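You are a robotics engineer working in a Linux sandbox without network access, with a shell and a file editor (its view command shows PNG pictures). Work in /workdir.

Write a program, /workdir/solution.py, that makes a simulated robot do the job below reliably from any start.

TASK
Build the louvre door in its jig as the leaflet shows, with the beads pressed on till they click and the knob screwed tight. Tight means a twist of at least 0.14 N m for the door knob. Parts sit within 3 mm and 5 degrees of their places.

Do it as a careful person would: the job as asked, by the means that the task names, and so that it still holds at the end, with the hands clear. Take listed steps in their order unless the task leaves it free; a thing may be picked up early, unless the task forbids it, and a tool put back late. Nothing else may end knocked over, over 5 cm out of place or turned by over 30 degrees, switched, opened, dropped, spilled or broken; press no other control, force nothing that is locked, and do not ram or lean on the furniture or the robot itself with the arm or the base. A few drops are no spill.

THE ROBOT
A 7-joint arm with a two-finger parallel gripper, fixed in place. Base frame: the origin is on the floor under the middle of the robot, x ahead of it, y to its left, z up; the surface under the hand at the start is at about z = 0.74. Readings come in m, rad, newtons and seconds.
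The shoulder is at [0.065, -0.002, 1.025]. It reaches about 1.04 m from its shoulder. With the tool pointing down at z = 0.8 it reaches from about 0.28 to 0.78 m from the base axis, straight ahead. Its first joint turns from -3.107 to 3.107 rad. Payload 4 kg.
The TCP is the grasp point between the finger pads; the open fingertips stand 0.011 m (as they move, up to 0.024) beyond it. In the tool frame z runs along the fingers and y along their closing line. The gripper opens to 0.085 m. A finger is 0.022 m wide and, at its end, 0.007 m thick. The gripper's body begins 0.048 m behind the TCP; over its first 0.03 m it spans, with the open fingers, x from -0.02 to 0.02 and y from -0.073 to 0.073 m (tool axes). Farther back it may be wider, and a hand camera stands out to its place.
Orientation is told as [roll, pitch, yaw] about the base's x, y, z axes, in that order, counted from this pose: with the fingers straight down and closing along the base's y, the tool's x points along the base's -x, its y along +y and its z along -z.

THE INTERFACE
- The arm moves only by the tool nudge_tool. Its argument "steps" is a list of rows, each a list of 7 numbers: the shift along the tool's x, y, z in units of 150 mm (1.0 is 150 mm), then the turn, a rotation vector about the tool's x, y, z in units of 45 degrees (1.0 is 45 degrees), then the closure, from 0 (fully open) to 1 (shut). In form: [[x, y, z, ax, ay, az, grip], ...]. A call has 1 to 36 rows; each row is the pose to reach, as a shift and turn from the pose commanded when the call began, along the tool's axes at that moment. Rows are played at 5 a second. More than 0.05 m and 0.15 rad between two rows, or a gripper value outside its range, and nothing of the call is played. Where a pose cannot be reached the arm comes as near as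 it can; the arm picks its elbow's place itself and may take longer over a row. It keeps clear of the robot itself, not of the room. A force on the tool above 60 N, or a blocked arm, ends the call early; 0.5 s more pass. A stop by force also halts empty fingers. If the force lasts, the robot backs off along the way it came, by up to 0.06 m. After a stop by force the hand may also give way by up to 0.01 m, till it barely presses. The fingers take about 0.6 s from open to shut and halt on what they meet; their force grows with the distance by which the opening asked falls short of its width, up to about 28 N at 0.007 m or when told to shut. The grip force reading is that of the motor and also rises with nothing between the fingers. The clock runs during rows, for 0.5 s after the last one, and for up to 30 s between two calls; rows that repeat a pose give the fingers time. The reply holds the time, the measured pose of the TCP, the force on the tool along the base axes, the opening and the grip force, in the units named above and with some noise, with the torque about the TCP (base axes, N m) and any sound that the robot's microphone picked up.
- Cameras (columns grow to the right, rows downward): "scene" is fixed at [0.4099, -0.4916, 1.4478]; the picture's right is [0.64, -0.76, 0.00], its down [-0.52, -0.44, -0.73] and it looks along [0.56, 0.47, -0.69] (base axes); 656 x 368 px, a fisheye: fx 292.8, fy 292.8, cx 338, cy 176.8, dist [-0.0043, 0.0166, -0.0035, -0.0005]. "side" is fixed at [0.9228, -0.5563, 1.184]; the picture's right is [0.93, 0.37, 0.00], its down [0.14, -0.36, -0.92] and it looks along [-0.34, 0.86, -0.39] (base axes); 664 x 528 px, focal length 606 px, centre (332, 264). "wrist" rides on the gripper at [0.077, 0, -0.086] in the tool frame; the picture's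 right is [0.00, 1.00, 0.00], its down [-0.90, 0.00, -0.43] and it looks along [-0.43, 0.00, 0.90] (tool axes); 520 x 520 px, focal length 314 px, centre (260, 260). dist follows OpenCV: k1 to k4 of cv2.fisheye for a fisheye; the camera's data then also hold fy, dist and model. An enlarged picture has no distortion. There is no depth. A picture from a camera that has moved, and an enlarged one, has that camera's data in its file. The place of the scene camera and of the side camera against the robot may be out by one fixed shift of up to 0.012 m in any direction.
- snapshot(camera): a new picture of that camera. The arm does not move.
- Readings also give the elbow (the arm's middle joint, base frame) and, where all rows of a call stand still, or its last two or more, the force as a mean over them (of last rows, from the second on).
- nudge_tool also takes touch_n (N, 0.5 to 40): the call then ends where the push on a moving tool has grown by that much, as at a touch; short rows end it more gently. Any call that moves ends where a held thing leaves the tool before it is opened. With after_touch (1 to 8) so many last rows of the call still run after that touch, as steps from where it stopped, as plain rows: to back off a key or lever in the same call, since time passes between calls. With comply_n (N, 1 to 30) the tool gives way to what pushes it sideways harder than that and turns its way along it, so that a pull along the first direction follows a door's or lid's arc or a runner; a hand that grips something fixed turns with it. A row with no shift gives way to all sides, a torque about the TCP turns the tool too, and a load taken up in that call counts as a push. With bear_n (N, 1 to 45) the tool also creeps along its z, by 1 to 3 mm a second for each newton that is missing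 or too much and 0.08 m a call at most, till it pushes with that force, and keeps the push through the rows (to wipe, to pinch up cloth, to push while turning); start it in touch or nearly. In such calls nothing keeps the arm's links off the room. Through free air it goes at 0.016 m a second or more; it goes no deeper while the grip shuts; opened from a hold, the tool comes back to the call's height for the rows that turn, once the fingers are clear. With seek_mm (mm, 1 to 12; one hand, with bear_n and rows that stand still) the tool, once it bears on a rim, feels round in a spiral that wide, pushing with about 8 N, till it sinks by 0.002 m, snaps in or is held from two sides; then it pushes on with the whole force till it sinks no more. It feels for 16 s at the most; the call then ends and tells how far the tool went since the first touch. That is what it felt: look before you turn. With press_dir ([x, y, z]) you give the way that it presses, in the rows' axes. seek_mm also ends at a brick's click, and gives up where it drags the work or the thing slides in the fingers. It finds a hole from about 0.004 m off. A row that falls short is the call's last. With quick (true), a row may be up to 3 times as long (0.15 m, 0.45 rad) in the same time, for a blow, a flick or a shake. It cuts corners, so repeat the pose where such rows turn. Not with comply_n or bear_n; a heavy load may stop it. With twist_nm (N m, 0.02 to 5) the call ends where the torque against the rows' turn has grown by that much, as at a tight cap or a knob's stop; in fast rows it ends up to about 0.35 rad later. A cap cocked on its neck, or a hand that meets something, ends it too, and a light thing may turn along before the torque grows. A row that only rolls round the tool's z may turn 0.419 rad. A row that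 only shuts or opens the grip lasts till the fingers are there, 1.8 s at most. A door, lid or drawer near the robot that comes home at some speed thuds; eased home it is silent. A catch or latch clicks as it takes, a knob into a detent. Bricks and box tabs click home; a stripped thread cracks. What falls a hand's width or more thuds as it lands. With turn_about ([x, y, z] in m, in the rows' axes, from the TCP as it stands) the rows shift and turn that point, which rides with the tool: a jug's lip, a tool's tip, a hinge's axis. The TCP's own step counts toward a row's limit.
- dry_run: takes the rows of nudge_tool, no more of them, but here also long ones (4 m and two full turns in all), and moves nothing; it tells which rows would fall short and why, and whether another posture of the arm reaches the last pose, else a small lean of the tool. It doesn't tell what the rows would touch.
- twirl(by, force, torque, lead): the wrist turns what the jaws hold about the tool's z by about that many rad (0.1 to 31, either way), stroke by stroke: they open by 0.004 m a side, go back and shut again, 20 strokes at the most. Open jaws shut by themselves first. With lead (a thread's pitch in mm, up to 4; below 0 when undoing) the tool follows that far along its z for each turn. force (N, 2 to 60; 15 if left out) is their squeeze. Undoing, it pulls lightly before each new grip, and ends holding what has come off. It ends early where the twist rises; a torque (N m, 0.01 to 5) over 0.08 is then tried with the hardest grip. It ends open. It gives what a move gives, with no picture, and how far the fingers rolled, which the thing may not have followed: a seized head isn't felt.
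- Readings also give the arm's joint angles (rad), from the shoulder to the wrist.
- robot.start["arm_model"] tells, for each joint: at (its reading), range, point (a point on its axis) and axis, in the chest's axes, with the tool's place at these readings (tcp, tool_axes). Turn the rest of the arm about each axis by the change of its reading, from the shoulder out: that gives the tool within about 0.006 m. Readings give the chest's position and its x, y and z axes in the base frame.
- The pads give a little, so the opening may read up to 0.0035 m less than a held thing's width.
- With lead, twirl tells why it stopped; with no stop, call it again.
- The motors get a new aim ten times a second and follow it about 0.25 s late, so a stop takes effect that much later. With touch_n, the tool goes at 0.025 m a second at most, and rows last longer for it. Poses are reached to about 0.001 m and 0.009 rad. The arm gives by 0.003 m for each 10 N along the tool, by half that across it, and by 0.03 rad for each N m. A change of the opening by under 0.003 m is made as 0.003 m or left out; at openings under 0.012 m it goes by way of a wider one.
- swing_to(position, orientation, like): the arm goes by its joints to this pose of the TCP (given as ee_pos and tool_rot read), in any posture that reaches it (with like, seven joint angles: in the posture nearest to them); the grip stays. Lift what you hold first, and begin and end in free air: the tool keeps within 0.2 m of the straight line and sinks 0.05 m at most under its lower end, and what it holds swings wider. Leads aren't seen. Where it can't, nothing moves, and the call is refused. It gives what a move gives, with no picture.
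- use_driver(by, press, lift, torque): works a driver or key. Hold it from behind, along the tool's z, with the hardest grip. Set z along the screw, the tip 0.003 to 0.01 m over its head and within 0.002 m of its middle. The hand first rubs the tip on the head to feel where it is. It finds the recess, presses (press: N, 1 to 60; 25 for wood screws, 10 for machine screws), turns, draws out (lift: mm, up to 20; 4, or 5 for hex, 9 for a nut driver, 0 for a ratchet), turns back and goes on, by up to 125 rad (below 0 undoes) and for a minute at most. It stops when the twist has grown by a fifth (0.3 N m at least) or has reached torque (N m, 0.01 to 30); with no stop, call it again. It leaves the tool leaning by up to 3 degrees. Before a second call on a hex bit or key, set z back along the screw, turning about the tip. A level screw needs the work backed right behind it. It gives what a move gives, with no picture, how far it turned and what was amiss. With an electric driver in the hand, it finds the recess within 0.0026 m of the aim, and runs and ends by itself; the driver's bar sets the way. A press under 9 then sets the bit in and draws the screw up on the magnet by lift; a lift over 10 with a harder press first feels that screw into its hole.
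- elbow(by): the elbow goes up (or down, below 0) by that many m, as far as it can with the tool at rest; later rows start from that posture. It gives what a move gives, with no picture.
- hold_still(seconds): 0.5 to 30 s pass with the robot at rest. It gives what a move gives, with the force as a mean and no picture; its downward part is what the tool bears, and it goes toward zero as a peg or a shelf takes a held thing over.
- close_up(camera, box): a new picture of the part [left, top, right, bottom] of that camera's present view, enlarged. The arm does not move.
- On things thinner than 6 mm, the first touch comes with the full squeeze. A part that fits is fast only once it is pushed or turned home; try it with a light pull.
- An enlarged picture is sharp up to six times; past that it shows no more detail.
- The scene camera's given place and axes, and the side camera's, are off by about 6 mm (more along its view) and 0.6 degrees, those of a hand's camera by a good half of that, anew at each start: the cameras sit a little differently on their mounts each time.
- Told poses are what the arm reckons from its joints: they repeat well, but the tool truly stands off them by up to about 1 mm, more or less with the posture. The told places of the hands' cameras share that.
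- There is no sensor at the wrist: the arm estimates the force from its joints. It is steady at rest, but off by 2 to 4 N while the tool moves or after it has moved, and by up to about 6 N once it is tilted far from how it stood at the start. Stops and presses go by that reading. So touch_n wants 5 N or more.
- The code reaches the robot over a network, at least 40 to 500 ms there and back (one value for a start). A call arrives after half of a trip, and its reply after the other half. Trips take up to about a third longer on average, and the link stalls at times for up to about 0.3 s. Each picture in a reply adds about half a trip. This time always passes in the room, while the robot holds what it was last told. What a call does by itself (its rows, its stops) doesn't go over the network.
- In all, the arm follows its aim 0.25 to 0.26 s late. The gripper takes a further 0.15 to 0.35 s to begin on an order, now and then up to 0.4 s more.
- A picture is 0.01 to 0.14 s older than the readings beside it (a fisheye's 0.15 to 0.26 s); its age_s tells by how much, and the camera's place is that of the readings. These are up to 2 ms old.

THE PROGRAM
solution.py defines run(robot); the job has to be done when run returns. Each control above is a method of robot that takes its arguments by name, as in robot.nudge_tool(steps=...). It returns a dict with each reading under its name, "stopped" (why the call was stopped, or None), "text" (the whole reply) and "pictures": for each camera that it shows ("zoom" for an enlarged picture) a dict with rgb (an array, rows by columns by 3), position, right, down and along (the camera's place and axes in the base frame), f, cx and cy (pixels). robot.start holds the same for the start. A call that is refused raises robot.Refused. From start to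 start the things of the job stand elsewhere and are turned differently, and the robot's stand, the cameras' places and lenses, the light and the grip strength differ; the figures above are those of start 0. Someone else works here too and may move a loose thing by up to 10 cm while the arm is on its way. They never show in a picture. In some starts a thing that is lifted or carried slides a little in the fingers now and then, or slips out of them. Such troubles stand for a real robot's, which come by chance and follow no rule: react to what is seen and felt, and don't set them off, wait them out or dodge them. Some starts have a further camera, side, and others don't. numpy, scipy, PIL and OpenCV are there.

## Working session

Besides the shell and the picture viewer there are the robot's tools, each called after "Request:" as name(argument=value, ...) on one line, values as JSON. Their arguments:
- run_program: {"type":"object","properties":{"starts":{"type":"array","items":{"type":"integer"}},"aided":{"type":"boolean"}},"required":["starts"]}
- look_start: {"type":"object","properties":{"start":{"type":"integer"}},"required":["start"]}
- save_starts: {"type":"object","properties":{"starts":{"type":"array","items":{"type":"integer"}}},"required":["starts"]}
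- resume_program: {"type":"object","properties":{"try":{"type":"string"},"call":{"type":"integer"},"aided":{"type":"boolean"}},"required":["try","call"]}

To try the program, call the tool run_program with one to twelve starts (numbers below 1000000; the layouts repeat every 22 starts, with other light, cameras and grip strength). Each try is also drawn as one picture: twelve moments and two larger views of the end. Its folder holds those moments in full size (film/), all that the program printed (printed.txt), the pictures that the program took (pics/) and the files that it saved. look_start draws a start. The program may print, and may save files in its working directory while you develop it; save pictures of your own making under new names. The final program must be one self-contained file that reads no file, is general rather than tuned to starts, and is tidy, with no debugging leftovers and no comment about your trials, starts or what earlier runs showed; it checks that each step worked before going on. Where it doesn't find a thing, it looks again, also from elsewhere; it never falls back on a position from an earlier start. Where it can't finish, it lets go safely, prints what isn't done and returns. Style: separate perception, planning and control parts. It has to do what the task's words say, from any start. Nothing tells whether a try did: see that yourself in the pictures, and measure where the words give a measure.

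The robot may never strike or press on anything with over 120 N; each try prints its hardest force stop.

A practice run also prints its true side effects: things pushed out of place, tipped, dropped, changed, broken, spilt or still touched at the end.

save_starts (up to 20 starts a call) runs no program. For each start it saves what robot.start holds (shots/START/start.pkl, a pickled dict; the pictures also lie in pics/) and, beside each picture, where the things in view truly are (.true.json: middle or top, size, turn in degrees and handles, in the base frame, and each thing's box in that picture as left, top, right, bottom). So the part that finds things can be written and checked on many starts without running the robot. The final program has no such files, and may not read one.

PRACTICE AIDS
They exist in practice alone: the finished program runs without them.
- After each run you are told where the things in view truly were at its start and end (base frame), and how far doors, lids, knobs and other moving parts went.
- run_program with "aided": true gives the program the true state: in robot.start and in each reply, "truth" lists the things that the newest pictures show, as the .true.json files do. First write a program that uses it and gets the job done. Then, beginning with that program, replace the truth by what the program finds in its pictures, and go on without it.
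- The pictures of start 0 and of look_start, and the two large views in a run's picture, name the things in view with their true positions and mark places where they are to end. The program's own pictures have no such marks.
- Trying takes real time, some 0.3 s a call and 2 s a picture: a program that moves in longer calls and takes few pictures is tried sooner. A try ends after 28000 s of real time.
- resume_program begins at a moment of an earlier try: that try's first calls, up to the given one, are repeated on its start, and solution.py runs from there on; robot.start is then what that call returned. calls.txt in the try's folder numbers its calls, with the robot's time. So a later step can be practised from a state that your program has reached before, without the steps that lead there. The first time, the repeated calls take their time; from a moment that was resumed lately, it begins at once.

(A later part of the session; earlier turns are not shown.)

```bash
cd /workdir; cat dev/src/20_perception.py dev/src/22_fit.py dev/src/24_scene.py
```

```text
# ======================================================================================
# Perception
# ======================================================================================

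class Optics:
    """What has been learnt about the hand camera: its place on the tool, the error of that, and its colours."""

    def __init__(self):
        self.mount = CAMERA_MOUNT
        self.mount_error = np.eye(4)
        self.table_colour = None


class View:
    """One picture of the hand camera."""

    def __init__(self, picture, gap, optics):
        self.rgb = np.ascontiguousarray(picture['rgb'][..., :3])
        self.focal, self.centre = picture['f'], np.array([picture['cx'], picture['cy']]) - 0.5
        axes = Rotation.from_matrix(np.column_stack([picture[k] for k in ('right', 'down', 'along')])).as_matrix()
        self.told = frame(1000 * np.asarray(picture['position']), axes)
        self.optics = optics
        self.hidden = np.zeros(self.rgb.shape[:2], np.uint8)
        for solid in finger_solids(gap):
            self.paint(self.hidden, self.pixels(apply(inv(optics.mount @ optics.mount_error), solid)))
        self.hidden[[0, 1, -2, -1]] = self.hidden[:, [0, 1, -2, -1]] = 1

    @property
    def pose(self):
        return self.told @ self.optics.mount_error

    @property
    def hand(self):
        """The pose of the tool when the picture was taken."""
        return self.told @ inv(self.optics.mount)

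    def materials(self):
        return materials(self)

    def pixels(self, local):
        return self.focal * local[..., :2] / np.maximum(local[..., 2:], 5) + self.centre

    def project(self, points):
        return self.pixels(apply(inv(self.pose), points))

    def scale(self, points):
        """Pixels per millimetre at these points."""
        return self.focal / np.maximum(apply(inv(self.pose), points)[..., 2], 5)

    def sample(self, pixels, image=None, border=0):
        flat = np.asarray(pixels, np.float32).reshape(-1, pixels.shape[-2], 2)
        image = self.rgb.astype(np.float32) if image is None else image
        values = cv2.remap(image, flat, None, cv2.INTER_LINEAR, borderValue=(border,) * 4)
        return values.reshape(pixels.shape[:-1] + image.shape[2:])

    def covered(self, screens=()):
        """The mask of the pixels that the hand or these things take up."""
        mask = self.hidden.copy()
        for thing in screens:
            for solid in thing.shape.solids:
                corners = apply(thing.pose, solid)
                self.paint(mask, self.project(corners), 1 + 0.8 * self.scale(corners.mean(0)))
        return mask

    @staticmethod
    def paint(mask, pixels, margin=0):
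        hull = cv2.convexHull(np.clip(pixels, -30000, 30000).round().astype(np.int32))
        cv2.fillConvexPoly(mask, hull, 1)
        if margin:
            cv2.polylines(mask, [hull], True, 1, int(min(2 * margin + 1, 200)))


# ---- materials and the plan view -----------------------------------------------------

MATERIALS = ('table', 'wood', 'walnut', 'steel', 'brass', 'paper', 'pine')


def log_colour(view):
    red, green, blue = cv2.split(np.log(cv2.GaussianBlur(view.rgb.astype(np.float32), (0, 0), 0.7) + 6))
    return np.dstack([red - green, blue - green, green])


def is_green(colours):
    return (colours[..., 0] < -0.07) & (colours[..., 1] < 0) & (colours[..., 2] > 4)


def table_colour(views):
    """The median colour of the green table top, or None where too little of it shows."""
    colours = np.vstack([log_colour(view)[view.hidden == 0][::7] for view in views])
    green = colours[is_green(colours)]
    return np.median(green, axis=0) if len(green) > 1500 else None


def materials(view):
    """For each pixel, how much it looks like each of MATERIALS (0 to 1)."""
    reference, own = view.optics.table_colour.copy(), table_colour([view])
    if own is not None:
        reference[2] = own[2]
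    warm, blue, light = cv2.split((log_colour(view) - reference).astype(np.float32))
    yellow = warm - blue + 0.2 * ramp(view.rgb[..., 0].astype(np.float32), 245, 253) * ramp(blue, 0.02, -0.03)
    bright = ramp(light, -0.2, 0.02)
    return np.dstack([ramp(warm, 0.17, 0.09) * ramp(abs(blue), 0.15, 0.09) * ramp(light, -1.2, -0.9),
                      ramp(yellow, 0.28, 0.38) * bright,
                      ramp(warm, 0.17, 0.27) * ramp(light, 0.05, -0.08) * ramp(blue, -0.2, -0.1),
                      ramp(blue, 0.1, 0.16) * ramp(warm, 0.32, 0.25),
                      ramp(blue, -0.25, -0.38) * ramp(light, -0.3, 0),
                      ramp(yellow, 0.36, 0.3) * ramp(warm, 0.1, 0.17) * bright,
                      ramp(yellow, 0.28, 0.38) * np.maximum(bright, ramp(blue, -0.15, -0.25))]).astype(np.float32)


class PlanView:
    """The materials that some pictures show in a level plane, seen as from straight above."""

    CELL = 2.0

    def __init__(self, views, height, low, high, screens=()):
        self.height, self.origin = height, np.asarray(low[:2], float)
        x, y = np.meshgrid(*[np.arange(a, b, self.CELL) for a, b in zip(low[:2], high[:2])])
        points = np.dstack([x, y, np.full_like(x, height)])
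        total, weights = np.zeros(x.shape + (len(MATERIALS),), np.float32), np.zeros(x.shape, np.float32)
        for view in views:
            pixels, eye = view.project(points), view.pose[:3, 3]
            steepness = (eye[2] - height) / norm(points - eye)
            weight = (view.sample(pixels, view.covered(screens), 1) == 0) * (steepness > 0.5) * steepness ** 12
            total += weight[..., None] * np.dstack([view.sample(pixels, view.materials[..., :4].copy()),
                                                    view.sample(pixels, view.materials[..., 4:].copy())])
            weights += weight
        self.layers = {name: total[..., k] / np.maximum(weights, 1e-9) for k, name in enumerate(MATERIALS)}
        self.layers['seen'] = (weights > 0).astype(np.float32)

    def cells(self, points):
        return (np.asarray(points)[..., :2] - self.origin) / self.CELL

    def places(self, mask, stride=2):
        return np.argwhere(mask[::stride, ::stride])[:, ::-1] * stride * self.CELL + self.origin

    def erase(self, thing, margin=2):
        """Takes a thing that is already known out of the plan."""
        mask = np.zeros(self.layers['seen'].shape, np.uint8)
        View.paint(mask, self.cells(apply(thing.pose, box(*zip(thing.shape.low, thing.shape.high)))), margin / self.CELL)
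        for name in ('wood', 'brass', 'paper', 'pine') + (() if thing.shape is REST else ('walnut',)):
            self.layers[name][mask > 0] = 0

    def scores(self, pattern, places, yaws):
        """How well the pattern matches at each yaw (rows) and place (columns)."""
        result = np.zeros((len(yaws), len(places)), np.float32)
        cells = self.cells(places).astype(np.float32)
        for row, yaw in zip(result, yaws):
            axes = turn(z=yaw)[:2, :2] / self.CELL
            for layer, weight, points in pattern.zones:
                where = cells[:, None] + (points @ axes.T).astype(np.float32)
                row += weight * cv2.remap(self.layers[layer], where, None, cv2.INTER_LINEAR).mean(1)
        return result

    def refine(self, pattern, place, yaw, step):
        """The best (score, level pose at the table's height) near this place and yaw."""
        places, yaws = place + grid(span(-5, 5, 1), span(-5, 5, 1)), yaw + np.linspace(-step, step, 9)
        scores = self.scores(pattern, places, yaws)
        row, column = np.unravel_index(scores.argmax(), scores.shape)
        return scores.max(), shift(*places[column], TABLE_Z) @ turn(z=yaws[row])

    def find(self, pattern, count, within):
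        """The best matches of a pattern as (score, pose)."""
        layer, _, points = pattern.zones[0]
        places = self.places(within & (cv2.blur(self.layers[layer], (pattern.blur, pattern.blur)) > 0.15))[:30000]
        step = min(pattern.period, np.degrees(5 / norm(points).max()))
        yaws = np.arange(0, pattern.period, step)
        if not len(places):
            return []
        scores, found = self.scores(pattern, places, yaws), []
        while len(found) < count and scores.max() > 0.7 * pattern.least:
            left, matches = scores.max(0), []
            for _ in range(12):
                best = left.argmax()
                matches.append(self.refine(pattern, places[best], yaws[scores[:, best].argmax()], step))
                left[norm(places - places[best]) < 10] = 0
            score, pose = max(matches, key=lambda match: match[0])
            if score < pattern.least:
                break
            found.append((score, pose))
            local = apply(inv(pose), np.c_[places, np.full(len(places), TABLE_Z)])[:, :2]
            scores[:, (abs(local) < abs(points).max(0) + 10).all(1)] = 0
        return found


class Pattern:
    """How a thing looks from above: zones of (layer, weight, points), the first of them its body."""

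    def __init__(self, height, period, least, blur, *zones):
        self.height, self.period, self.least, self.blur, self.zones = height, period, least, blur, zones


def bar_pattern(layer, height, length, width, least):
    """A bar of this half length and half width with something else around it."""
    along, across = span(6 - length, length - 6, 12), span(4 - width, width - 4, 12)
    return Pattern(height, 180, least, 5, (layer, 0.6, grid(along, across)),
                   (layer, 0.4, grid((4 - length, length - 4), across)),
                   (layer, -0.5, grid(along, (-width - 6, width + 6))),
                   (layer, -0.5, grid((-length - 7, length + 7), across)))


def ring(radius, count=12, centres=((0, 0),)):
    angles = np.arange(count) * 2 * np.pi / count
    return np.vstack([centre + radius * np.c_[np.cos(angles), np.sin(angles)] for centre in np.asarray(centres)])


JIG_PATTERN = Pattern(15, 180, 0.5, 15, ('steel', 0.5, grid(span(-110, 110, 28), span(-58, 58, 29))),
                      ('steel', 0.5, np.vstack([grid(span(-120, 120, 30), (-120, 120)), grid((-178, 178), span(-60, 60, 20))])),
                      ('steel', -1, np.vstack([grid(span(-120, 120, 30), (-73, 73)), grid((-126, 126), span(-60, 60, 20))])))
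STILE_PATTERN = bar_pattern('wood', 26, 168, 20, 0.55)
RAIL_PATTERN = bar_pattern('wood', 30, 110, 21, 0.55)
BEAD_PATTERN = bar_pattern('walnut', 17, 125, 12, 0.5)
RACK_PATTERN = Pattern(41, 180, 0.55, 15, ('wood', 0.3, grid(span(-40, 40, 20), RACK_Y)),
                       ('wood', 0.8, grid((-69, 69), RACK_Y)), ('wood', -0.8, grid((-69, 69), RACK_Y[1:] - 13)),
                       ('wood', -0.4, grid((-79, 79), RACK_Y)))
BLOCK_PATTERN = Pattern(18, 90, 0.6, 9, ('wood', 0.6, np.vstack([ring(8, 4), ring(18, 4), ring(28, 4), box(28, 28, 0)[::2, :2]])),
                        ('wood', 0.4, np.vstack([grid((-29, 29), (-6, 6)), grid((-6, 6), (-29, 29))])),
                        ('wood', -1, np.vstack([grid((-36, 36), span(-28, 28, 14)), grid(span(-28, 28, 14), (-36, 36))])))
REST_PATTERN = Pattern(10, 180, 0.35, 15, ('pine', 0.5, grid(span(-60, 60, 15), span(-36, 36, 8))),
                       ('pine', 0.6, grid((-63, 63), span(-36, 36, 8))), ('pine', -0.6, grid((-71, 71), span(-36, 36, 8))),
                       ('table', -0.8, grid(span(-60, 60, 20), span(-37, 37, 18))),
                       ('table', 0.4, grid(span(-60, 60, 20), (-47, 47))))
KNOB_PATTERN = Pattern(24, 30, 0.36, 3, ('wood', 0.5, np.vstack([ring(5), ring(12)])), ('brass', 0.6, ring(11)),
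                       ('wood', -0.7, ring(22, 24)), ('paper', -1, ring(30, 24)))
LEAFLET_PATTERN = Pattern(0, 360, 0.55, 3, ('paper', 0.8, grid(span(-200, 200, 16), [5])),
                          ('paper', -0.8, grid(span(-200, 200, 16), [-5])),
                          ('paper', 0.2, grid((-204, 204), (4, 8))), ('paper', -0.2, grid((-222, 222), (0, 4))))
PATTERNS = {KNOB_STILE: STILE_PATTERN, PLAIN_STILE: STILE_PATTERN, RAIL: RAIL_PATTERN, BEAD: BEAD_PATTERN,
            KNOB: KNOB_PATTERN, RACK: RACK_PATTERN, BLOCK: BLOCK_PATTERN, REST: REST_PATTERN}
# ---- fitting a shape to the edges in pictures ----------------------------------------

OUTLINE, NOTCH, SPOT = range(3)


def along_edges(view, pose, starts, ends, pitch=6):
    """Points along these edges of a shape: (points, their edge's index, share of a full sample)."""
    length = norm(view.project(apply(pose, ends)) - view.project(apply(pose, starts)))
    counts = np.clip(np.round(length / pitch), 1, 300).astype(int)
    edge = np.repeat(np.arange(len(starts)), counts)
    part = np.concatenate([(np.arange(n) + 0.5) / n for n in counts])
    return starts[edge] + part[:, None] * (ends - starts)[edge], edge, np.minimum(length / pitch, 1)[edge]


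def normals_in_picture(view, pose, starts, ends, beside):
    """Unit normals of these edges in the picture, pointing away from the points `beside` them."""
    a, b, c = (view.project(apply(pose, points)) for points in (starts, ends, beside))
    normals = (b - a)[:, ::-1] * (1, -1) / np.maximum(norm(b - a), 1e-9)[:, None]
    return normals * np.where(((c - a) * normals).sum(1) > 0, -1, 1)[:, None]


class Edges:
    """Samples of the edges that a shape at some pose should show in one picture."""

    def __init__(self, view, shape, pose, covered, above=-np.inf):
        self.view = view
        groups = self.outline(shape, pose) + self.marks(shape, pose)
        points, normals, weights, kinds = (np.concatenate(column) for column in zip(*groups))
        pixels = view.project(apply(pose, points))
        clear = view.sample(pixels[:, None] + normals[:, None] * [[-2], [0], [2]], covered, 1).max(1) == 0
        clear &= points[:, 2] > above
        self.points, self.normals, self.weights, self.kinds = points[clear], normals[clear], weights[clear], kinds[clear]
        self.pixels = pixels[clear]
        self.scale = view.scale(apply(pose, self.points))
        self.covered = covered

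    def outline(self, shape, pose):
        hulls, groups = [], []
        for solid in shape.solids:
            pixels = self.view.project(apply(pose, solid))
            starts = solid[cv2.convexHull(pixels.astype(np.float32), returnPoints=False).ravel()]
            ends = np.roll(starts, -1, axis=0)
            normals = normals_in_picture(self.view, pose, starts, ends, np.tile(solid.mean(0), (len(starts), 1)))
            hulls.append((starts, ends, normals, (normals * self.view.project(apply(pose, starts))).sum(1)))
        for own in hulls:
            points, edge, weights = along_edges(self.view, pose, own[0], own[1])
            outside = self.view.project(apply(pose, points)) + 0.5 * own[2][edge]
            keep = np.ones(len(points), bool)
            for other in hulls:
                keep &= (outside @ other[2].T > other[3]).any(1)
            groups.append((points[keep], own[2][edge][keep], weights[keep], np.full(keep.sum(), OUTLINE)))
        return groups

    def marks(self, shape, pose):
        """Notches and the rims of spots; their normals point to the brighter side."""
        if apply(inv(pose), self.view.pose[:3, 3])[2] < shape.high[2] + 20:
            return []
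        lines = [(NOTCH, a, b, np.add(a, dark)) for a, b, dark in shape.notches]
        for centre, radius, sign in shape.spots:
            rim = centre + np.c_[ring(radius / np.cos(np.pi / 24), 24), np.zeros(24)]
            lines += [(SPOT, a, b, a + sign * (a - centre)) for a, b in zip(rim, np.roll(rim, -1, axis=0))]
        if not lines:
            return []
        kinds, starts, ends, darker = (np.array(column) for column in zip(*lines))
        points, edge, weights = along_edges(self.view, pose, starts, ends, pitch=3)
        return [(points, normals_in_picture(self.view, pose, starts, ends, darker)[edge], weights, kinds[edge])]

    def responses(self, reach):
        """Offsets along the normals (pixels), and how much each looks like the edge expected."""
        half = np.ceil(reach * np.median(self.scale) + 1.5)
        steps = np.arange(-half - 4, half + 4.1, 0.5)
        across = self.pixels[:, None] + self.normals[:, None] * steps[:, None]
        tangents = self.normals[:, None, ::-1] * (1, -1)
        colours = np.mean([self.view.sample(across + k * tangents) for k in (-1.2, 0, 1.2)], axis=0)
        slope = 2 * gaussian_filter1d(colours, 2, axis=1, order=1)
        inside = np.roll(gaussian_filter1d(colours, 2, axis=1), 5, axis=1) + 6
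        warm = np.log(inside[..., 0] / inside[..., 2]) - self.view.optics.table_colour[:2] @ (1, -1)
        response = np.where((self.kinds == OUTLINE)[:, None], norm(slope) * (0.2 + 0.8 * ramp(warm, 0.1, 0.25)),
                            np.maximum(slope.sum(2), 0) / np.sqrt(3))
        response /= 20 + gaussian_filter1d(colours.mean(2), 4, axis=1) / 8
        response *= self.view.sample(across, self.covered, 1) == 0
        return steps[8:-8], response[:, 8:-8]

    def measure(self, reach):
        """Finds for each sample the edge within `reach` millimetres of it."""
        self.targets = self.strength = np.zeros(len(self.points))
        if not len(self.points):
            return self
        steps, response = self.responses(reach)
        peaks = (response >= np.roll(response, 1, 1)) & (response > np.roll(response, -1, 1))
        peaks[:, [0, -1]] = False
        merit = peaks * np.sqrt(response) * np.exp(-0.7 * (steps / steps[-1]) ** 2)
        rows, best = np.arange(len(merit)), np.clip(merit.argmax(1), 1, len(steps) - 2)
        before, peak, after = (response[rows, best + k] for k in (-1, 0, 1))
        found = steps[best] + 0.25 * np.clip((after - before) / np.maximum(2 * peak - before - after, 1e-6), -1, 1)
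        self.targets = (self.pixels * self.normals).sum(1) + found
        self.strength = ramp(peak, 0.07, 0.3) * (merit.max(1) > 0)
        return self

    def misses(self, pose):
        """Distances (mm) of the samples from the edges found, were the shape at this pose."""
        return ((self.view.project(apply(pose, self.points)) * self.normals).sum(1) - self.targets) / self.scale

    def residuals(self, pose, tolerance):
        """The misses, weighted so that a least-squares fit heeds far-off edges little."""
        spread = np.hypot(tolerance, 0.35 / self.scale)
        misses = self.misses(pose) / spread
        weight = self.weights * self.strength * np.where(self.kinds == SPOT, 2, 1)
        return np.sign(misses) * np.sqrt(weight * np.log1p(misses ** 2))

    def agreement(self, pose):
        """For each sample, whether a clear edge lies where the pose has it."""
        return ramp(self.strength, 0.1, 0.4) * (abs(self.misses(pose)) < np.hypot(0.45, 0.9 / self.scale))


class Fit:
    """The pose at which a shape matches some pictures best, starting from a guess.

    `freedom` tells how far each of the pose's six numbers may be off, in the shape's own axes about `pivot`.
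    `screens` are things that hide it, and only what is `above` a height of the shape is taken to show.
    """

    def __init__(self, views, shape, guess, freedom, reach=4.0, screens=(), pivot=(0, 0, 0), above=-np.inf):
        self.shape, self.pose = shape, guess
        freedom, amounts = np.asarray(freedom, float), np.zeros(6)
        covers = [view.covered(screens) for view in views]
        about, back = guess @ shift(*pivot), inv(shift(*pivot))

        def posed(values):
            return about @ offset(values * freedom) @ back

        for step in (reach, reach, reach / 2, min(reach / 2, 1.2), 0.7, 0.5):
            self.edges = [Edges(v, shape, self.pose, c, above).measure(step) for v, c in zip(views, covers)]
            amounts = least_squares(
                lambda values: np.concatenate([values] + [e.residuals(posed(values), step / 4) for e in self.edges]),
                amounts, method='lm', max_nfev=60, diff_step=None).x
            self.pose = posed(amounts)
        self.weights = np.concatenate([e.weights for e in self.edges])
        self.kinds = np.concatenate([e.kinds for e in self.edges])
        self.agreed = np.concatenate([e.agreement(self.pose) for e in self.edges])

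    def support(self, *kinds):
        """The share of the edges in view (of these kinds) that the pictures bear out."""
        weights = self.weights * (np.isin(self.kinds, kinds) if kinds else 1)
        return float(weights @ self.agreed / (weights.sum() + 3))


def best_fit(views, guesses, freedom, **options):
    """The best of the fits that start from these things."""
    fits = [Fit(views, guess.shape, guess.pose, freedom, **options) for guess in guesses]
    return max(fits, key=lambda fit: fit.support() + fit.support(NOTCH, SPOT))


def calibrate(views, guess):
    """Finds the camera's error of mounting from pictures of the empty jig; returns the jig's pose and the fit's error."""
    optics = views[0].optics
    poses = [Fit([view], JIG, guess, (8, 8, 3, 1, 1, 2), reach=8).pose for view in views]
    freedom, values = np.array([4, 4, 4, 0.5, 0.5, 0.5, 10, 10, 1, 0.05, 0.05, 3]), np.zeros(12)
    for reach in (1.5, 0.8):
        edges = [Edges(view, JIG, pose, view.hidden).measure(reach) for view, pose in zip(views, poses)]

        def residuals(values, tolerance):
            optics.mount_error = offset((values * freedom)[:6])
            pose = guess @ offset((values * freedom)[6:])
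            return np.concatenate([3 * values] + [e.residuals(pose, tolerance) * np.where(e.kinds == SPOT, 1, 0.4)
                                                  for e in edges])

        for tolerance in (5, 0.5):
            values = least_squares(residuals, values, args=(tolerance,), method='lm').x
        residuals(values, 1)
        poses = [guess @ offset((values * freedom)[6:])] * len(views)
    misses = np.concatenate([e.misses(poses[0])[e.strength > 0.3] for e in edges])
    return poses[0], np.median(abs(misses)) if len(misses) > 100 else np.inf


def reconcile(accounts):
    """The two shifts, in the base frame and in the tool frame, that lead from the first pose of each pair to the second."""
    terms = np.vstack([np.c_[np.eye(3), read[:3, :3]] for read, _ in accounts] + [np.diag([0.2, 0.2, 1, 0.1, 0.1, 0.05])])
    gaps = np.concatenate([told[:3, 3] - read[:3, 3] for read, told in accounts] + [np.zeros(6)])
    return np.linalg.lstsq(terms, gaps, rcond=None)[0].reshape(2, 3)
# ---- finding the things on the table -------------------------------------------------

def table_outline(views):
    """The corners of the table top."""
    plan = PlanView(views, TABLE_Z, (-500, -1300), (1400, 1300))
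    green = cv2.morphologyEx((plan.layers['table'] > 0.7).astype(np.uint8), cv2.MORPH_OPEN, np.ones((5, 5)))
    count, labels, stats, _ = cv2.connectedComponentsWithStats(cv2.dilate(green, np.ones((9, 9))))
    if count < 2:
        raise Setback('the table is not in view')
    top = plan.places((labels == 1 + stats[1:, cv2.CC_STAT_AREA].argmax()) & (green > 0))
    return cv2.boxPoints(cv2.minAreaRect(top.astype(np.float32))).astype(float)


def search(views, pattern, count, table, known=(), near=None, radius=300):
    """Level poses at which these pictures show the pattern on the table, leaving out what is known."""
    low, high = table.min(0) - 40, table.max(0) + 40
    if near is not None:
        low, high = near[:2] - radius, near[:2] + radius
    plan = PlanView(views, TABLE_Z + pattern.height, low, high, [t for t in known if t.shape is LEAFLET])
    within = np.zeros(plan.layers['seen'].shape, np.uint8)
    View.paint(within, plan.cells(table + 0.06 * (table.mean(0) - table)))
    for thing in known:
        if thing.shape is not LEAFLET:
            plan.erase(thing)
    return [pose for _, pose in plan.find(pattern, count, within > 0)]


def has_gone(view, thing):
    """Whether the picture shows bare table where this part was lying."""
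    pattern = PATTERNS[thing.shape]
    points = apply(thing.pose, np.pad(pattern.zones[0][2], ((0, 0), (0, 1))))
    points[:, 2] = TABLE_Z + pattern.height
    pixels = view.project(points)[None]
    return np.mean(view.sample(pixels, view.materials[..., 0].copy()) * (view.sample(pixels, view.hidden, 1) == 0)) > 0.12


def shows_table(view):
    """Whether the green table top shows in the middle third of the picture."""
    return is_green(np.array_split(log_colour(view), 3, axis=1)[1]).mean() > 0.06


def clutter(views, table, known):
    """Places on the table that are neither bare nor taken up by a known thing."""
    plans = [PlanView([view], TABLE_Z, table.min(0), table.max(0)) for view in views]
    taken = np.max([plan.layers['table'] for plan in plans], axis=0) < 0.5
    places = plans[0].places(cv2.erode(taken.astype(np.uint8), np.ones((5, 5))), 4)
    for thing in known:
        local = apply(inv(thing.pose), np.c_[places, np.full(len(places), TABLE_Z)])
        places = places[((local < thing.shape.low - 12) | (local > thing.shape.high + 12))[:, :2].any(1)]
    return places


def ways_to_lie(shape, pose):
    """What a part may be that a pattern has found at this level pose."""
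    if shape in STILES:
        return [Thing(stile, pose @ shift(x) @ turn(z=yaw)) for stile in STILES for yaw in (0, 180) for x in (-4, 4)]
    if shape is BEAD:
        return [Thing(shape, pose @ shift(0, 4 * sin(roll), z - 12) @ turn(x=roll))
                for z, roll in ((12, 0), (7, 0), (7, BEAD_ROLL), (7, -BEAD_ROLL))]
    if shape in (KNOB, BLOCK):
        return [Thing(shape, pose @ shift(x, y)) for x, y in ((0, 0), *ring(4, 4))]
    return [Thing(shape, pose)]
```

```bash
cd /workdir; cat dev/src/30_planning.py; ls dev dev/tails 2>/dev/null; cat dev/build.py; cat dev/tr.sh; for f in log trace t1; do echo "== $f"; cat dev/*$f*.py | head -120; done
```

```text
# ======================================================================================
# Planning
# ======================================================================================

SHOULDER = np.array([60.0, 0.0, 1025.0])
UPPER_ARM, FOREARM, HAND = 420.8, 314.3, 309.5
DOWNWARD = turn(x=180)                  # the tool pointing down, its camera towards +x


def polar(pose):
    """A pose as azimuth, radius and height about the shoulder, the tool's lean (two numbers) and its twist."""
    away = pose[:3, 3] - SHOULDER
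    axes = turn(z=-heading(away)) @ frame(axes=pose[:3, :3])
    hinge = np.cross((0, 0, -1), axes[:3, 2])
    lean = hinge / max(norm(hinge), 1e-9) * np.degrees(np.arctan2(norm(hinge), -axes[2, 2]))
    return np.array([heading(away), norm(away[:2]), pose[2, 3], *lean[:2], heading((turn(*-lean) @ axes)[:2, 0])])


def from_polar(values):
    azimuth, radius, height, lean_x, lean_y, twist = values
    return (shift(*SHOULDER[:2]) @ turn(z=azimuth) @ shift(radius, 0, height)
            @ turn(lean_x, lean_y) @ turn(z=twist) @ DOWNWARD)


def reachable(pose, slack=6.0):
    """Whether the arm gets there with its elbow up and no joint at its end."""
    wrist = pose[:3, 3] - HAND * pose[:3, 2] - SHOULDER
    distance = norm(wrist)
    if not 270 < distance < UPPER_ARM + FOREARM - slack or norm(wrist[:2]) < 215:
        return False
    bend = np.arccos((FOREARM ** 2 + distance ** 2 - UPPER_ARM ** 2) / (2 * FOREARM * distance))
    forearm = turn(z=heading(wrist)) @ turn(y=np.degrees(bend - np.arcsin(wrist[2] / distance)))
    return forearm[:3, 0] @ pose[:3, 2] > np.cos(np.radians(114 - slack / 3)) and abs(polar(pose)[5]) < 150


def steps_between(start, end, length, angle):
    step = difference(start, end)
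    return max(norm(step[:3]) / length, norm(step[3:]) / angle)


def straight(start, end, length, angle=5.0):
    """Poses along the straight way, without its start."""
    count = max(1, int(np.ceil(steps_between(start, end, length, angle))))
    return [start @ offset(difference(start, end) * k / count) for k in range(1, count + 1)]


def sweep(stations, length=42.0, angle=6.5):
    """Poses along the way through these polar stations, starting and ending gently."""
    fine = [a + (b - a) * t for a, b in zip(stations, stations[1:]) for t in np.arange(10) / 10] + [stations[-1]]
    poses = [from_polar(values) for values in fine]
    way = np.cumsum([0] + [steps_between(a, b, length, angle) + 1e-6 for a, b in zip(poses, poses[1:])])
    count = int(np.ceil(way[-1])) + 2
    pace = np.minimum(np.minimum(np.arange(1, count + 1), np.arange(count, 0, -1)) / 3 + 1 / 6, 1)
    marks = np.cumsum(pace) / pace.sum() * way[-1]
    return [from_polar([np.interp(mark, way, column) for column in np.array(fine).T]) for mark in marks]


class World:
    """What is known to stand on the table."""

    def __init__(self):
        self.things = []
        self.fitted = {}                # those that are in the door, by their places
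        self.table = None               # the corners of its top
        self.clutter = None             # places on it where something unknown stands

    def all(self, *shapes):
        return [thing for thing in self.things if thing.shape in shapes]

    def loose(self, *shapes):
        return [thing for thing in self.all(*shapes) if thing not in self.fitted.values()]

    def add(self, shape, pose):
        self.things.append(Thing(shape, pose))
        return self.things[-1]

    def bare(self, points):
        """How far these points keep from the table's edge and from the clutter, seen from above."""
        sides = ConvexHull(self.table).equations
        inside = -(points[:, :2] @ sides[:, :2].T + sides[:, 2]).max()
        return min(inside, cKDTree(self.clutter).query(points[:, :2])[0].min()) if inside > 0 else inside

    def clearance(self, points, ignore=(), table=True):
        """How far these points keep from the table and the things on it (50 at the most)."""
        least = min(50.0, points[:, 2].min() - TABLE_Z) if table else 50.0
        for thing in self.things:
            if thing not in ignore:
                local = apply(inv(thing.pose), points)
                local = local[((local > thing.shape.low - least) & (local < thing.shape.high + least)).all(1)]
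                if len(local):
                    least = min(least, thing.shape.distance(local).min())
        return least

    def route(self, start, twist, goal, body, ignore=()):
        """The lowest clear way for these points of the tool frame; `twist` is the last joint's angle."""
        first, last = polar(start), polar(goal)
        first[5] = twist + wrap(first[5] - twist)
        room = [self.clearance(apply(pose, body), ignore) for pose in (start, goal)]
        if room[1] < 1:
            raise Setback('the place to go to is taken')
        ways = [[first, last]]
        for lean, rise, radius in itertools.product((1, 0.5, 0), (0, 25, 60, 120, 200, 300), (1000, 620, 520, 420, 330)):
            top = max(first[2], last[2]) + rise
            turning = [np.r_[end[0], min(end[1], radius), top, lean * end[3:5], end[5]] for end in (first, last)]
            ways.append([first, *turning, last])
        for detours in np.random.default_rng(0).uniform(-1, 1, (200, 2, 6)) * (12, 160, 80, 0, 0, 20) + (0, -90, 80, 0, 0, 0):
            ways.append([first, *([first, last] + detours), last])
        for margin, stations in itertools.product((14, 6, 2), ways):
            needed = min(margin, min(room) - 1.5)
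            if all((abs(first[5]) > 145 or reachable(pose, 1)) and self.clearance(apply(pose, body), ignore) >= needed
                   for pose in sweep(stations, 20, 4)):
                return sweep(stations)
        raise Setback('no clear way')

    def viewpoint(self, target, distance, yaw, gap, lean=0.0, slant=10.0, tilt=0.0):
        """A clear tool pose from which the camera sees the target, `slant` degrees off the tool's axis."""
        azimuth = heading(target - SHOULDER)
        for more, farther, aside in itertools.product((0, 8, 16, 24, 32, 42, 52), (0, 50), (0, 180, 90, -90)):
            axes = turn(z=azimuth) @ turn(y=-lean - more) @ turn(z=yaw + aside - azimuth) @ turn(y=tilt) @ DOWNWARD
            ray = (distance + farther) * np.array([-np.sin(np.radians(slant)), 0, np.cos(np.radians(slant))])
            pose = shift(*target) @ axes @ shift(*-(ray + CAMERA_MOUNT[:3, 3]))
            if reachable(pose, 12) and self.clearance(apply(pose, hand_points(gap))) > 18:
                return pose
        raise Setback('no place to look from')
dev:
build.py
lib0.py
prog.py
src
sub.py
tails
tr.sh
truth.py
viz.py

dev/tails:
cal0.py
log.py
small.py
survey0.py
t1.py
trace.py
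x1.py
import sys,glob,pickle,base64,zlib
src=''.join(open(f).read().rstrip('\n')+'\n\n\n' for f in sorted(glob.glob('/workdir/dev/src/*.py')))
src=src.rstrip('\n')+'\n'
open('/workdir/dev/prog.py','w').write(src)
for t in sys.argv[1:]:
    if t.startswith('resume:'):
        _,run,step=t.split(':'); C=pickle.load(open(f'/workdir/runs/{run}/ckpt.pkl','rb'))
        c=[c for c in C if c['step']==int(step)][0]; print('resume at call',c['calls'])
        src+=f"\nimport base64,zlib\nRESUME=pickle.loads(zlib.decompress(base64.b64decode({base64.b64encode(zlib.compress(pickle.dumps(c)))!r})))\n"
    else: src+='\n\n'+open(f'/workdir/dev/tails/{t}.py').read()
open('/workdir/solution.py','w').write(src)
compile(src,'solution.py','exec'); print('built',len(src.splitlines()),'lines')
#!/bin/bash
# usage: tr.sh run pattern-from [lines] [width]
sed -n "/$2/,\$p" /workdir/runs/$1/trace.txt | grep -v '^  view' | sed -E 's/ +/ /g; s/\[ /[/g; s/ \]/]/g; s/-0\. /0 /g; s/([0-9])\. /\1 /g; s/([0-9])\.\]/\1]/g; s/nudge //; s/stopped in row/row/; s/\{.touch_n.: ([0-9]+)\}/T\1/' | cut -c1-${4:-230} | head -${3:-60}
== log
== trace
== t1cat: 'dev/*log*.py': No such file or directory
cat: 'dev/*trace*.py': No such file or directory
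cat: 'dev/*t1*.py': No such file or directory
```

```bash
cd /workdir; ls; ls tries 2>/dev/null | tail -5; d=$(ls -d */023_start14* | head -1); echo $d; tail -22 $d/calls.txt | cut -c1-400; tail -40 $d/printed.txt | cut -c1-420
```

```text
dev
pics
runs
shots
solution.py
start0
tmp
runs/023_start14
575 1315.1 s nudge_tool
576 1315.2 s snapshot
577 1317.9 s nudge_tool
578 1319.1 s nudge_tool
579 1319.3 s snapshot
580 1322.0 s nudge_tool
581 1322.1 s snapshot
582 1325.2 s nudge_tool
583 1325.3 s snapshot
584 1328.4 s nudge_tool
585 1328.5 s snapshot
586 1331.6 s nudge_tool
587 1331.7 s snapshot
588 1334.8 s nudge_tool
589 1336.0 s nudge_tool
590 1336.1 s snapshot
591 1339.2 s nudge_tool
592 1339.3 s snapshot
593 1344.3 s nudge_tool
594 1349.2 s nudge_tool
595 1350.4 s nudge_tool
596 1350.5 s snapshot
knob: the knob has slipped out of the fingers
knob: the knob is not to be seen
knob: no knob is to be found
knob: no knob is to be found
knob: no knob is to be found
knob: no knob is to be found
knob: no knob is to be found
Not done: knob
```

```bash
cd /workdir; for f in log trace t1; do echo "== $f"; cat dev/tails/$f.py; done; grep -n -i 'twirl' runs/023_start14/trace.txt runs/023_start11/trace.txt runs/022*/trace.txt | cut -c1-600
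```

```text
== log
import pickle, time
np.set_printoptions(precision=2, suppress=True, linewidth=170)
LOG = []
_init = View.__init__
def _view_init(self, picture, gap, optics):
    _init(self, picture, gap, optics)
    self.index = len(LOG)
    LOG.append(dict({k: v for k, v in picture.items() if k != 'rgb'}, gap=gap / 1000, png=cv2.imencode('.png', self.rgb)[1]))
View.__init__ = _view_init
def six(T): return difference(np.eye(4), T)
def dump(extra=None): pickle.dump((LOG, extra), open('log.pkl', 'wb'))
== trace
def _wrap(cls, name, after):
    f = getattr(cls, name)
    def g(self, *a, **k):
        r = f(self, *a, **k); after(self, r, *a, **k); return r
    setattr(cls, name, g)
TR = []
KNOWN = ('clock', 'ee_pos', 'tool_rot', 'force', 'moment', 'finger_gap', 'gripper_force', 'joint angles', 'elbow', 'chest position', 'chest axes', 'mean force', 'stopped')
CALLS = [0]
class Counting:
    def __init__(s, r): s.r = r; s.start = r.start; s.Refused = r.Refused
    def __getattr__(s, n):
        f = getattr(s.r, n)
        def g(**k):
            CALLS[0] += 1; r = f(**k)
            if n not in ('snapshot', 'close_up'):
                o = {a: b for a, b in k.items() if a != 'steps'}
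                tr(f"  #{CALLS[0]} {n[:5]} n={len(k.get('steps', []))} {o or ''} F={np.round(r.get('mean force', r['force']), 1)} gap={r['finger_gap']*1000:.1f} {(r['stopped'] or '').replace('the force on the tool changed by as much as was asked; the commanded pose now lies on the row', 'TOUCH').replace('s line, as far along as the tool got', '')} {' / '.join(l for l in r['text'].splitlines() if l.split(':')[0] not in KNOWN and not l.startswith(('joints allow', 'stopped')))[:260]}")
            return r
        return g
def tr(s): TR.append(s)
B = [None]
def rel(T): return difference(B[0].jig, T) if B[0] is not None and B[0].jig is not None else six(T)
def _played(self, r, poses, *a, **k):
    TR[-1] += f" | err={difference(poses[-1], self.pose).round(1)}" + (f" part={apply(inv(B[0].jig), (self.pose @ self.held.pose)[:3, 3]).round(1)}" if self.held else '')
_wrap(Arm, 'play', _played)
_wrap(Arm, 'look', lambda s, r: tr(f"  view {r.index} q={np.round(s.reply['joint angles'], 1)}"))
FITS = []
def _fitted(s, r, views, shape, guess, *a, **k):
    FITS.append((len(TR), [v.index for v in views], shape.name, guess, s.pose, [(t.shape.name, t.pose) for t in k.get('screens', ())]))
    if shape is not JIG: tr(f"  fit{len(FITS)-1} {shape.name} v{[v.index for v in views]} d={difference(guess, s.pose)} sup={s.support():.2f}/{s.support(NOTCH, SPOT):.2f} n={s.weights.sum():.0f}")
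_wrap(Fit, '__init__', _fitted)
def save(extra=None):
    b = B[0]; open('trace.txt', 'w').write('\n'.join(TR) + '\n')
    dump(dict(colour=b.arm.optics.table_colour, mount=b.arm.optics.mount_error, J=b.jig, fits=FITS, things=[(t.shape.name, t.pose) for t in b.world.things]))
RESUME = None
CKPT = []
def checkpoint(step):
    b = B[0]; a = b.arm; T = b.world.things
    CKPT.append(pickle.loads(pickle.dumps(dict(step=step, calls=CALLS[0], things=[(t.shape.name, t.pose) for t in T], fitted={k: T.index(t) for k, t in b.fitted.items() if t in T},
        arm=(a.aim, a.bias, a.closure), optics=vars(a.optics), jig=b.jig, table=b.world.table, clutter=b.world.clutter))))
    pickle.dump(CKPT, open('ckpt.pkl', 'wb'))
def restore(c):
    b = B[0]; a = b.arm; S = {s.name: s for s in globals().values() if isinstance(s, Shape)}
    for n, p in c['things']: b.world.add(S[n], p)
    b.fitted = {k: b.world.things[i] for k, i in c['fitted'].items()}
    a.aim, a.bias, a.closure = c['arm']; vars(a.optics).update(c['optics']); b.jig, b.world.table, b.world.clutter = c['jig'], c['table'], c['clutter']; CALLS[0] = c['calls']
    return c['step']
== t1
RESUME = None
CKPT = []
def checkpoint(step):
    b = B[0]; a = b.arm; T = b.world.things
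    CKPT.append(pickle.loads(pickle.dumps(dict(step=step, calls=CALLS[0], things=[(t.shape.name, t.pose) for t in T], marks=[(t.astray, t.tries) for t in T], fitted={k: T.index(t) for k, t in b.world.fitted.items() if t in T},
        arm=(a.aim, a.bias, a.closure, a.accounts), optics=vars(a.optics), jig=b.jig, table=b.world.table, clutter=b.world.clutter))))
    pickle.dump(CKPT, open('ckpt.pkl', 'wb'))
def restore(c):
    b = B[0]; a = b.arm; S = {s.name: s for s in globals().values() if isinstance(s, Shape)}
    for (n, p), m in zip(c['things'], c['marks']): t = b.world.add(S[n], p); t.astray, t.tries = m
    b.world.fitted = {k: b.world.things[i] for k, i in c['fitted'].items()}
    a.aim, a.bias, a.closure, a.accounts = c['arm']; vars(a.optics).update(c['optics']); b.jig, b.world.table, b.world.clutter = c['jig'], c['table'], c['clutter']; CALLS[0] = c['calls']
_print = print
def print(*a): tr('!! ' + ' '.join(map(str, a))); _print(*a)
_wrap(Handler, 'press', lambda s, r, *a, **k: tr(f'  press height {r:.2f}'))
_wrap(Builder, 'push_slat', lambda s, r, *a, **k: tr(f'  push short {r:.2f}'))
_ginit = Grip.__init__
def _grip_init(s, a, w, *args): _ginit(s, a, w, *args); s.args = args
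Grip.__init__ = _grip_init
_take = Handler.take
def _taken(s, thing, grip): tr(f'  take {thing.shape.name} at {rel(thing.pose).round(0)} {grip.args} w={grip.width:.1f}'); return _take(s, thing, grip)
Handler.take = _taken
_steps = Builder.steps; _attempt = Builder.attempt
STEP = [-1]; LAST = 99
def _att(s, name, *a):
    names = [n for n, *_ in _steps(s)] + ['clearing off']; STEP[0] = k = names.index(name) - 1
    if k >= 0 and not s.arm.held: checkpoint(k)
    tr(f'== {k} {name}')
    return _attempt(s, name, *a)
Builder.attempt = _att
Builder.steps = lambda s: _steps(s)[RESUME['step'] + 1 if RESUME else 0:LAST + 2]
def run(robot):
    b = B[0] = Builder(Counting(robot))
    try:
        if RESUME: restore(RESUME)
        b.build()
    except Exception as e:
        import traceback; tr(traceback.format_exc()); print('END', repr(e))
    save()
runs/023_start14/trace.txt:590:  #449 twirl n=0 {'by': 31, 'force': 25, 'torque': 0.2, 'lead': 1.0} F=[-0.2 -0.1  0.7] gap=47.2  fingers rolled: 16.755 / strokes: 6
runs/023_start14/trace.txt:591:  #450 twirl n=0 {'by': 31, 'force': 25, 'torque': 0.2, 'lead': 1.0} F=[ 1.2 -0.8  2.2] gap=47.2  fingers rolled: 12.566 / strokes: 5
runs/023_start14/trace.txt:592:  #451 twirl n=0 {'by': 31, 'force': 25, 'torque': 0.2, 'lead': 1.0} F=[-0.8 -0.4  1.9] gap=0.0 the grip shut on nothing fingers rolled: 8.29 / strokes: 4
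runs/023_start11/trace.txt:598:  #452 twirl n=0 {'by': 31, 'force': 25, 'torque': 0.2, 'lead': 1.0} F=[-1.   1.2  0.5] gap=47.6  fingers rolled: 16.755 / strokes: 6
runs/023_start11/trace.txt:599:  #453 twirl n=0 {'by': 31, 'force': 25, 'torque': 0.2, 'lead': 1.0} F=[-0.8  1.4 -0.9] gap=47.6  fingers rolled: 12.566 / strokes: 5
runs/023_start11/trace.txt:600:  #454 twirl n=0 {'by': 31, 'force': 25, 'torque': 0.2, 'lead': 1.0} F=[-0.4  1.4 -1.9] gap=0.0 the grip shut on nothing fingers rolled: 7.854 / strokes: 4
runs/022_start10/trace.txt:526:  #394 twirl n=0 {'by': 31, 'force': 25, 'torque': 0.2, 'lead': 1} F=[-0.4  0.8  3.7] gap=47.5  fingers rolled: 16.406 / strokes: 6
runs/022_start10/trace.txt:527:  #395 twirl n=0 {'by': 31, 'force': 25, 'torque': 0.2, 'lead': 1} F=[0.7 1.7 3. ] gap=47.5  fingers rolled: 12.566 / strokes: 5
runs/022_start10/trace.txt:528:  #396 twirl n=0 {'by': 31, 'force': 25, 'torque': 0.2, 'lead': 1} F=[0.8 1.4 3.7] gap=46.7 the twist at the wrist rose to the torque asked for fingers rolled: 8.29 / strokes: 5
runs/022_start13/trace.txt:539:  #414 twirl n=0 {'by': 31, 'force': 25, 'torque': 0.2, 'lead': 1} F=[-1.2 -0.5 -0.8] gap=47.2  fingers rolled: 16.581 / strokes: 6
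runs/022_start13/trace.txt:540:  #415 twirl n=0 {'by': 31, 'force': 25, 'torque': 0.2, 'lead': 1} F=[-0.9 -0.8 -0.3] gap=46.4  fingers rolled: 12.566 / strokes: 5
runs/022_start13/trace.txt:541:  #416 twirl n=0 {'by': 31, 'force': 25, 'torque': 0.2, 'lead': 1} F=[-0.2 -1.1  0.3] gap=46.4 the twist at the wrist rose to the torque asked for fingers rolled: 8.308 / strokes: 5
runs/022_start14/trace.txt:550:  #429 twirl n=0 {'by': 31, 'force': 25, 'torque': 0.2, 'lead': 1} F=[ 0.4 -1.  -0.1] gap=47.2  fingers rolled: 16.755 / strokes: 6
runs/022_start14/trace.txt:551:  #430 twirl n=0 {'by': 31, 'force': 25, 'torque': 0.2, 'lead': 1} F=[-0.3 -2.2  2.1] gap=47.2  fingers rolled: 12.566 / strokes: 5
runs/022_start14/trace.txt:552:  #431 twirl n=0 {'by': 31, 'force': 25, 'torque': 0.2, 'lead': 1} F=[1.8 1.4 4.1] gap=47.6 the twist at the wrist rose to the torque asked for fingers rolled: 7.854 / strokes: 5
runs/022_start3/trace.txt:516:  #407 twirl n=0 {'by': 31, 'force': 25, 'torque': 0.2, 'lead': 1} F=[1.3 1.7 0.2] gap=47.2  fingers rolled: 16.057 / strokes: 6
runs/022_start3/trace.txt:517:  #408 twirl n=0 {'by': 31, 'force': 25, 'torque': 0.2, 'lead': 1} F=[1.2 1.7 3.2] gap=47.5  fingers rolled: 12.566 / strokes: 5
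runs/022_start3/trace.txt:518:  #409 twirl n=0 {'by': 31, 'force': 25, 'torque': 0.2, 'lead': 1} F=[ 2.   1.8 -1.1] gap=47.5 the twist at the wrist rose to the torque asked for fingers rolled: 8.744 / strokes: 5
runs/022_start8/trace.txt:534:  #415 twirl n=0 {'by': 31, 'force': 25, 'torque': 0.2, 'lead': 1} F=[0.3 1.4 1.2] gap=47.6  fingers rolled: 16.406 / strokes: 6
runs/022_start8/trace.txt:535:  #416 twirl n=0 {'by': 31, 'force': 25, 'torque': 0.2, 'lead': 1} F=[0.4 0.  0.4] gap=47.2  fingers rolled: 12.741 / strokes: 5
runs/022_start8/trace.txt:536:  #417 twirl n=0 {'by': 31, 'force': 25, 'torque': 0.2, 'lead': 1} F=[-0.1  0.   1.5] gap=47.6 the twist at the wrist rose to the torque asked for fingers rolled: 8.308 / strokes: 5
```

```bash
cd /workdir; dev/tr.sh 023_start14 'STEP 19' 40 300; cat dev/viz.py
```

```text
import sys,pickle,time; sys.path.insert(0,'/workdir/dev')
from prog import *
np.set_printoptions(precision=2,suppress=True,linewidth=200)
def draw(fit,k=2,idx=None):
    out=[]
    for e in fit.edges:
        im=cv2.resize(e.view.rgb[...,::-1],None,fx=k,fy=k,interpolation=cv2.INTER_CUBIC)
        im[cv2.resize(e.covered,None,fx=k,fy=k,interpolation=cv2.INTER_NEAREST)>0,0]=90
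        px=e.view.project(apply(fit.pose,e.points)); ag=e.agreement(fit.pose)
        for p,a in zip(px,ag): cv2.circle(im,tuple((((p+.5)*k-.5)*16).astype(int)),14,(255,255,0) if a>.5 else (0,0,255),-1,cv2.LINE_AA,4)
        out.append(im)
    return out
def tile(ims,cols,W=None,name='tmp/a.png'):
    W=W or ims[0].shape[0]; ims=[cv2.resize(i,(W,W),interpolation=cv2.INTER_AREA) for i in ims]
    while len(ims)%cols: ims.append(0*ims[0])
    cv2.imwrite('/workdir/'+name,np.vstack([np.hstack(ims[k:k+cols]) for k in range(0,len(ims),cols)]))
def six(T): return difference(np.eye(4),T)
def loadlog(d):
    L,extra=pickle.load(open(f'/workdir/runs/{d}/log.pkl','rb')); o=Optics()
    class Lazy:
        def __len__(s): return len(L)
        def __getitem__(s,k):
            if isinstance(k,slice): return [s[i] for i in range(len(L))[k]]
            p=L[k]; return View(dict(p,rgb=cv2.imdecode(p['png'],1)),p['gap']*1000,o)
    V=Lazy(); V.optics=o; V.raw=L
    if isinstance(extra,dict) and 'colour' in extra: o.table_colour=extra['colour']; o.mount_error=extra['mount']
    else: o.table_colour=table_colour(V[:12])
    return V,extra
import prog as _p
SHAPES={s.name:s for s in vars(_p).values() if isinstance(s,Shape)}
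def overlay(v,shape,pose,k=2,screens=()):
    """model edges at a pose, coloured by agreement"""
    e=Edges(v,shape,pose,v.covered(screens)).measure(.5)
    class F: edges=[e]
    F.pose=pose
    return draw(F,k)[0]
def showfits(d,ids,cols=3,W=620,crop=None):
    V,X=loadlog(d); ims=[]
    for i in ids:
        _,vs,name,guess,pose,scr=X['fits'][i]
        for j in vs:
            im=overlay(V[j],SHAPES[name],pose,2,[Thing(SHAPES[n],p) for n,p in scr])
            if crop: x,y,s=crop; im=im[2*y:2*(y+s),2*x:2*(x+s)].copy()
            cv2.putText(im,f'fit{i} v{j} {name}',(5,25),0,.8,(0,255,255),2); ims.append(im)
    tile(ims,cols,W)
def showviews(d,ids,cols=3,W=520):
    V,X=loadlog(d); ims=[]
    for j in ids:
        im=V[j].rgb[...,::-1].copy(); cv2.putText(im,f'v{j}',(5,20),0,.6,(0,255,255),2); ims.append(im)
    tile(ims,cols,W)
def world_of(X):
    w=World()
    for n,p in X['things']: w.add(SHAPES[n],p)
    return w
```

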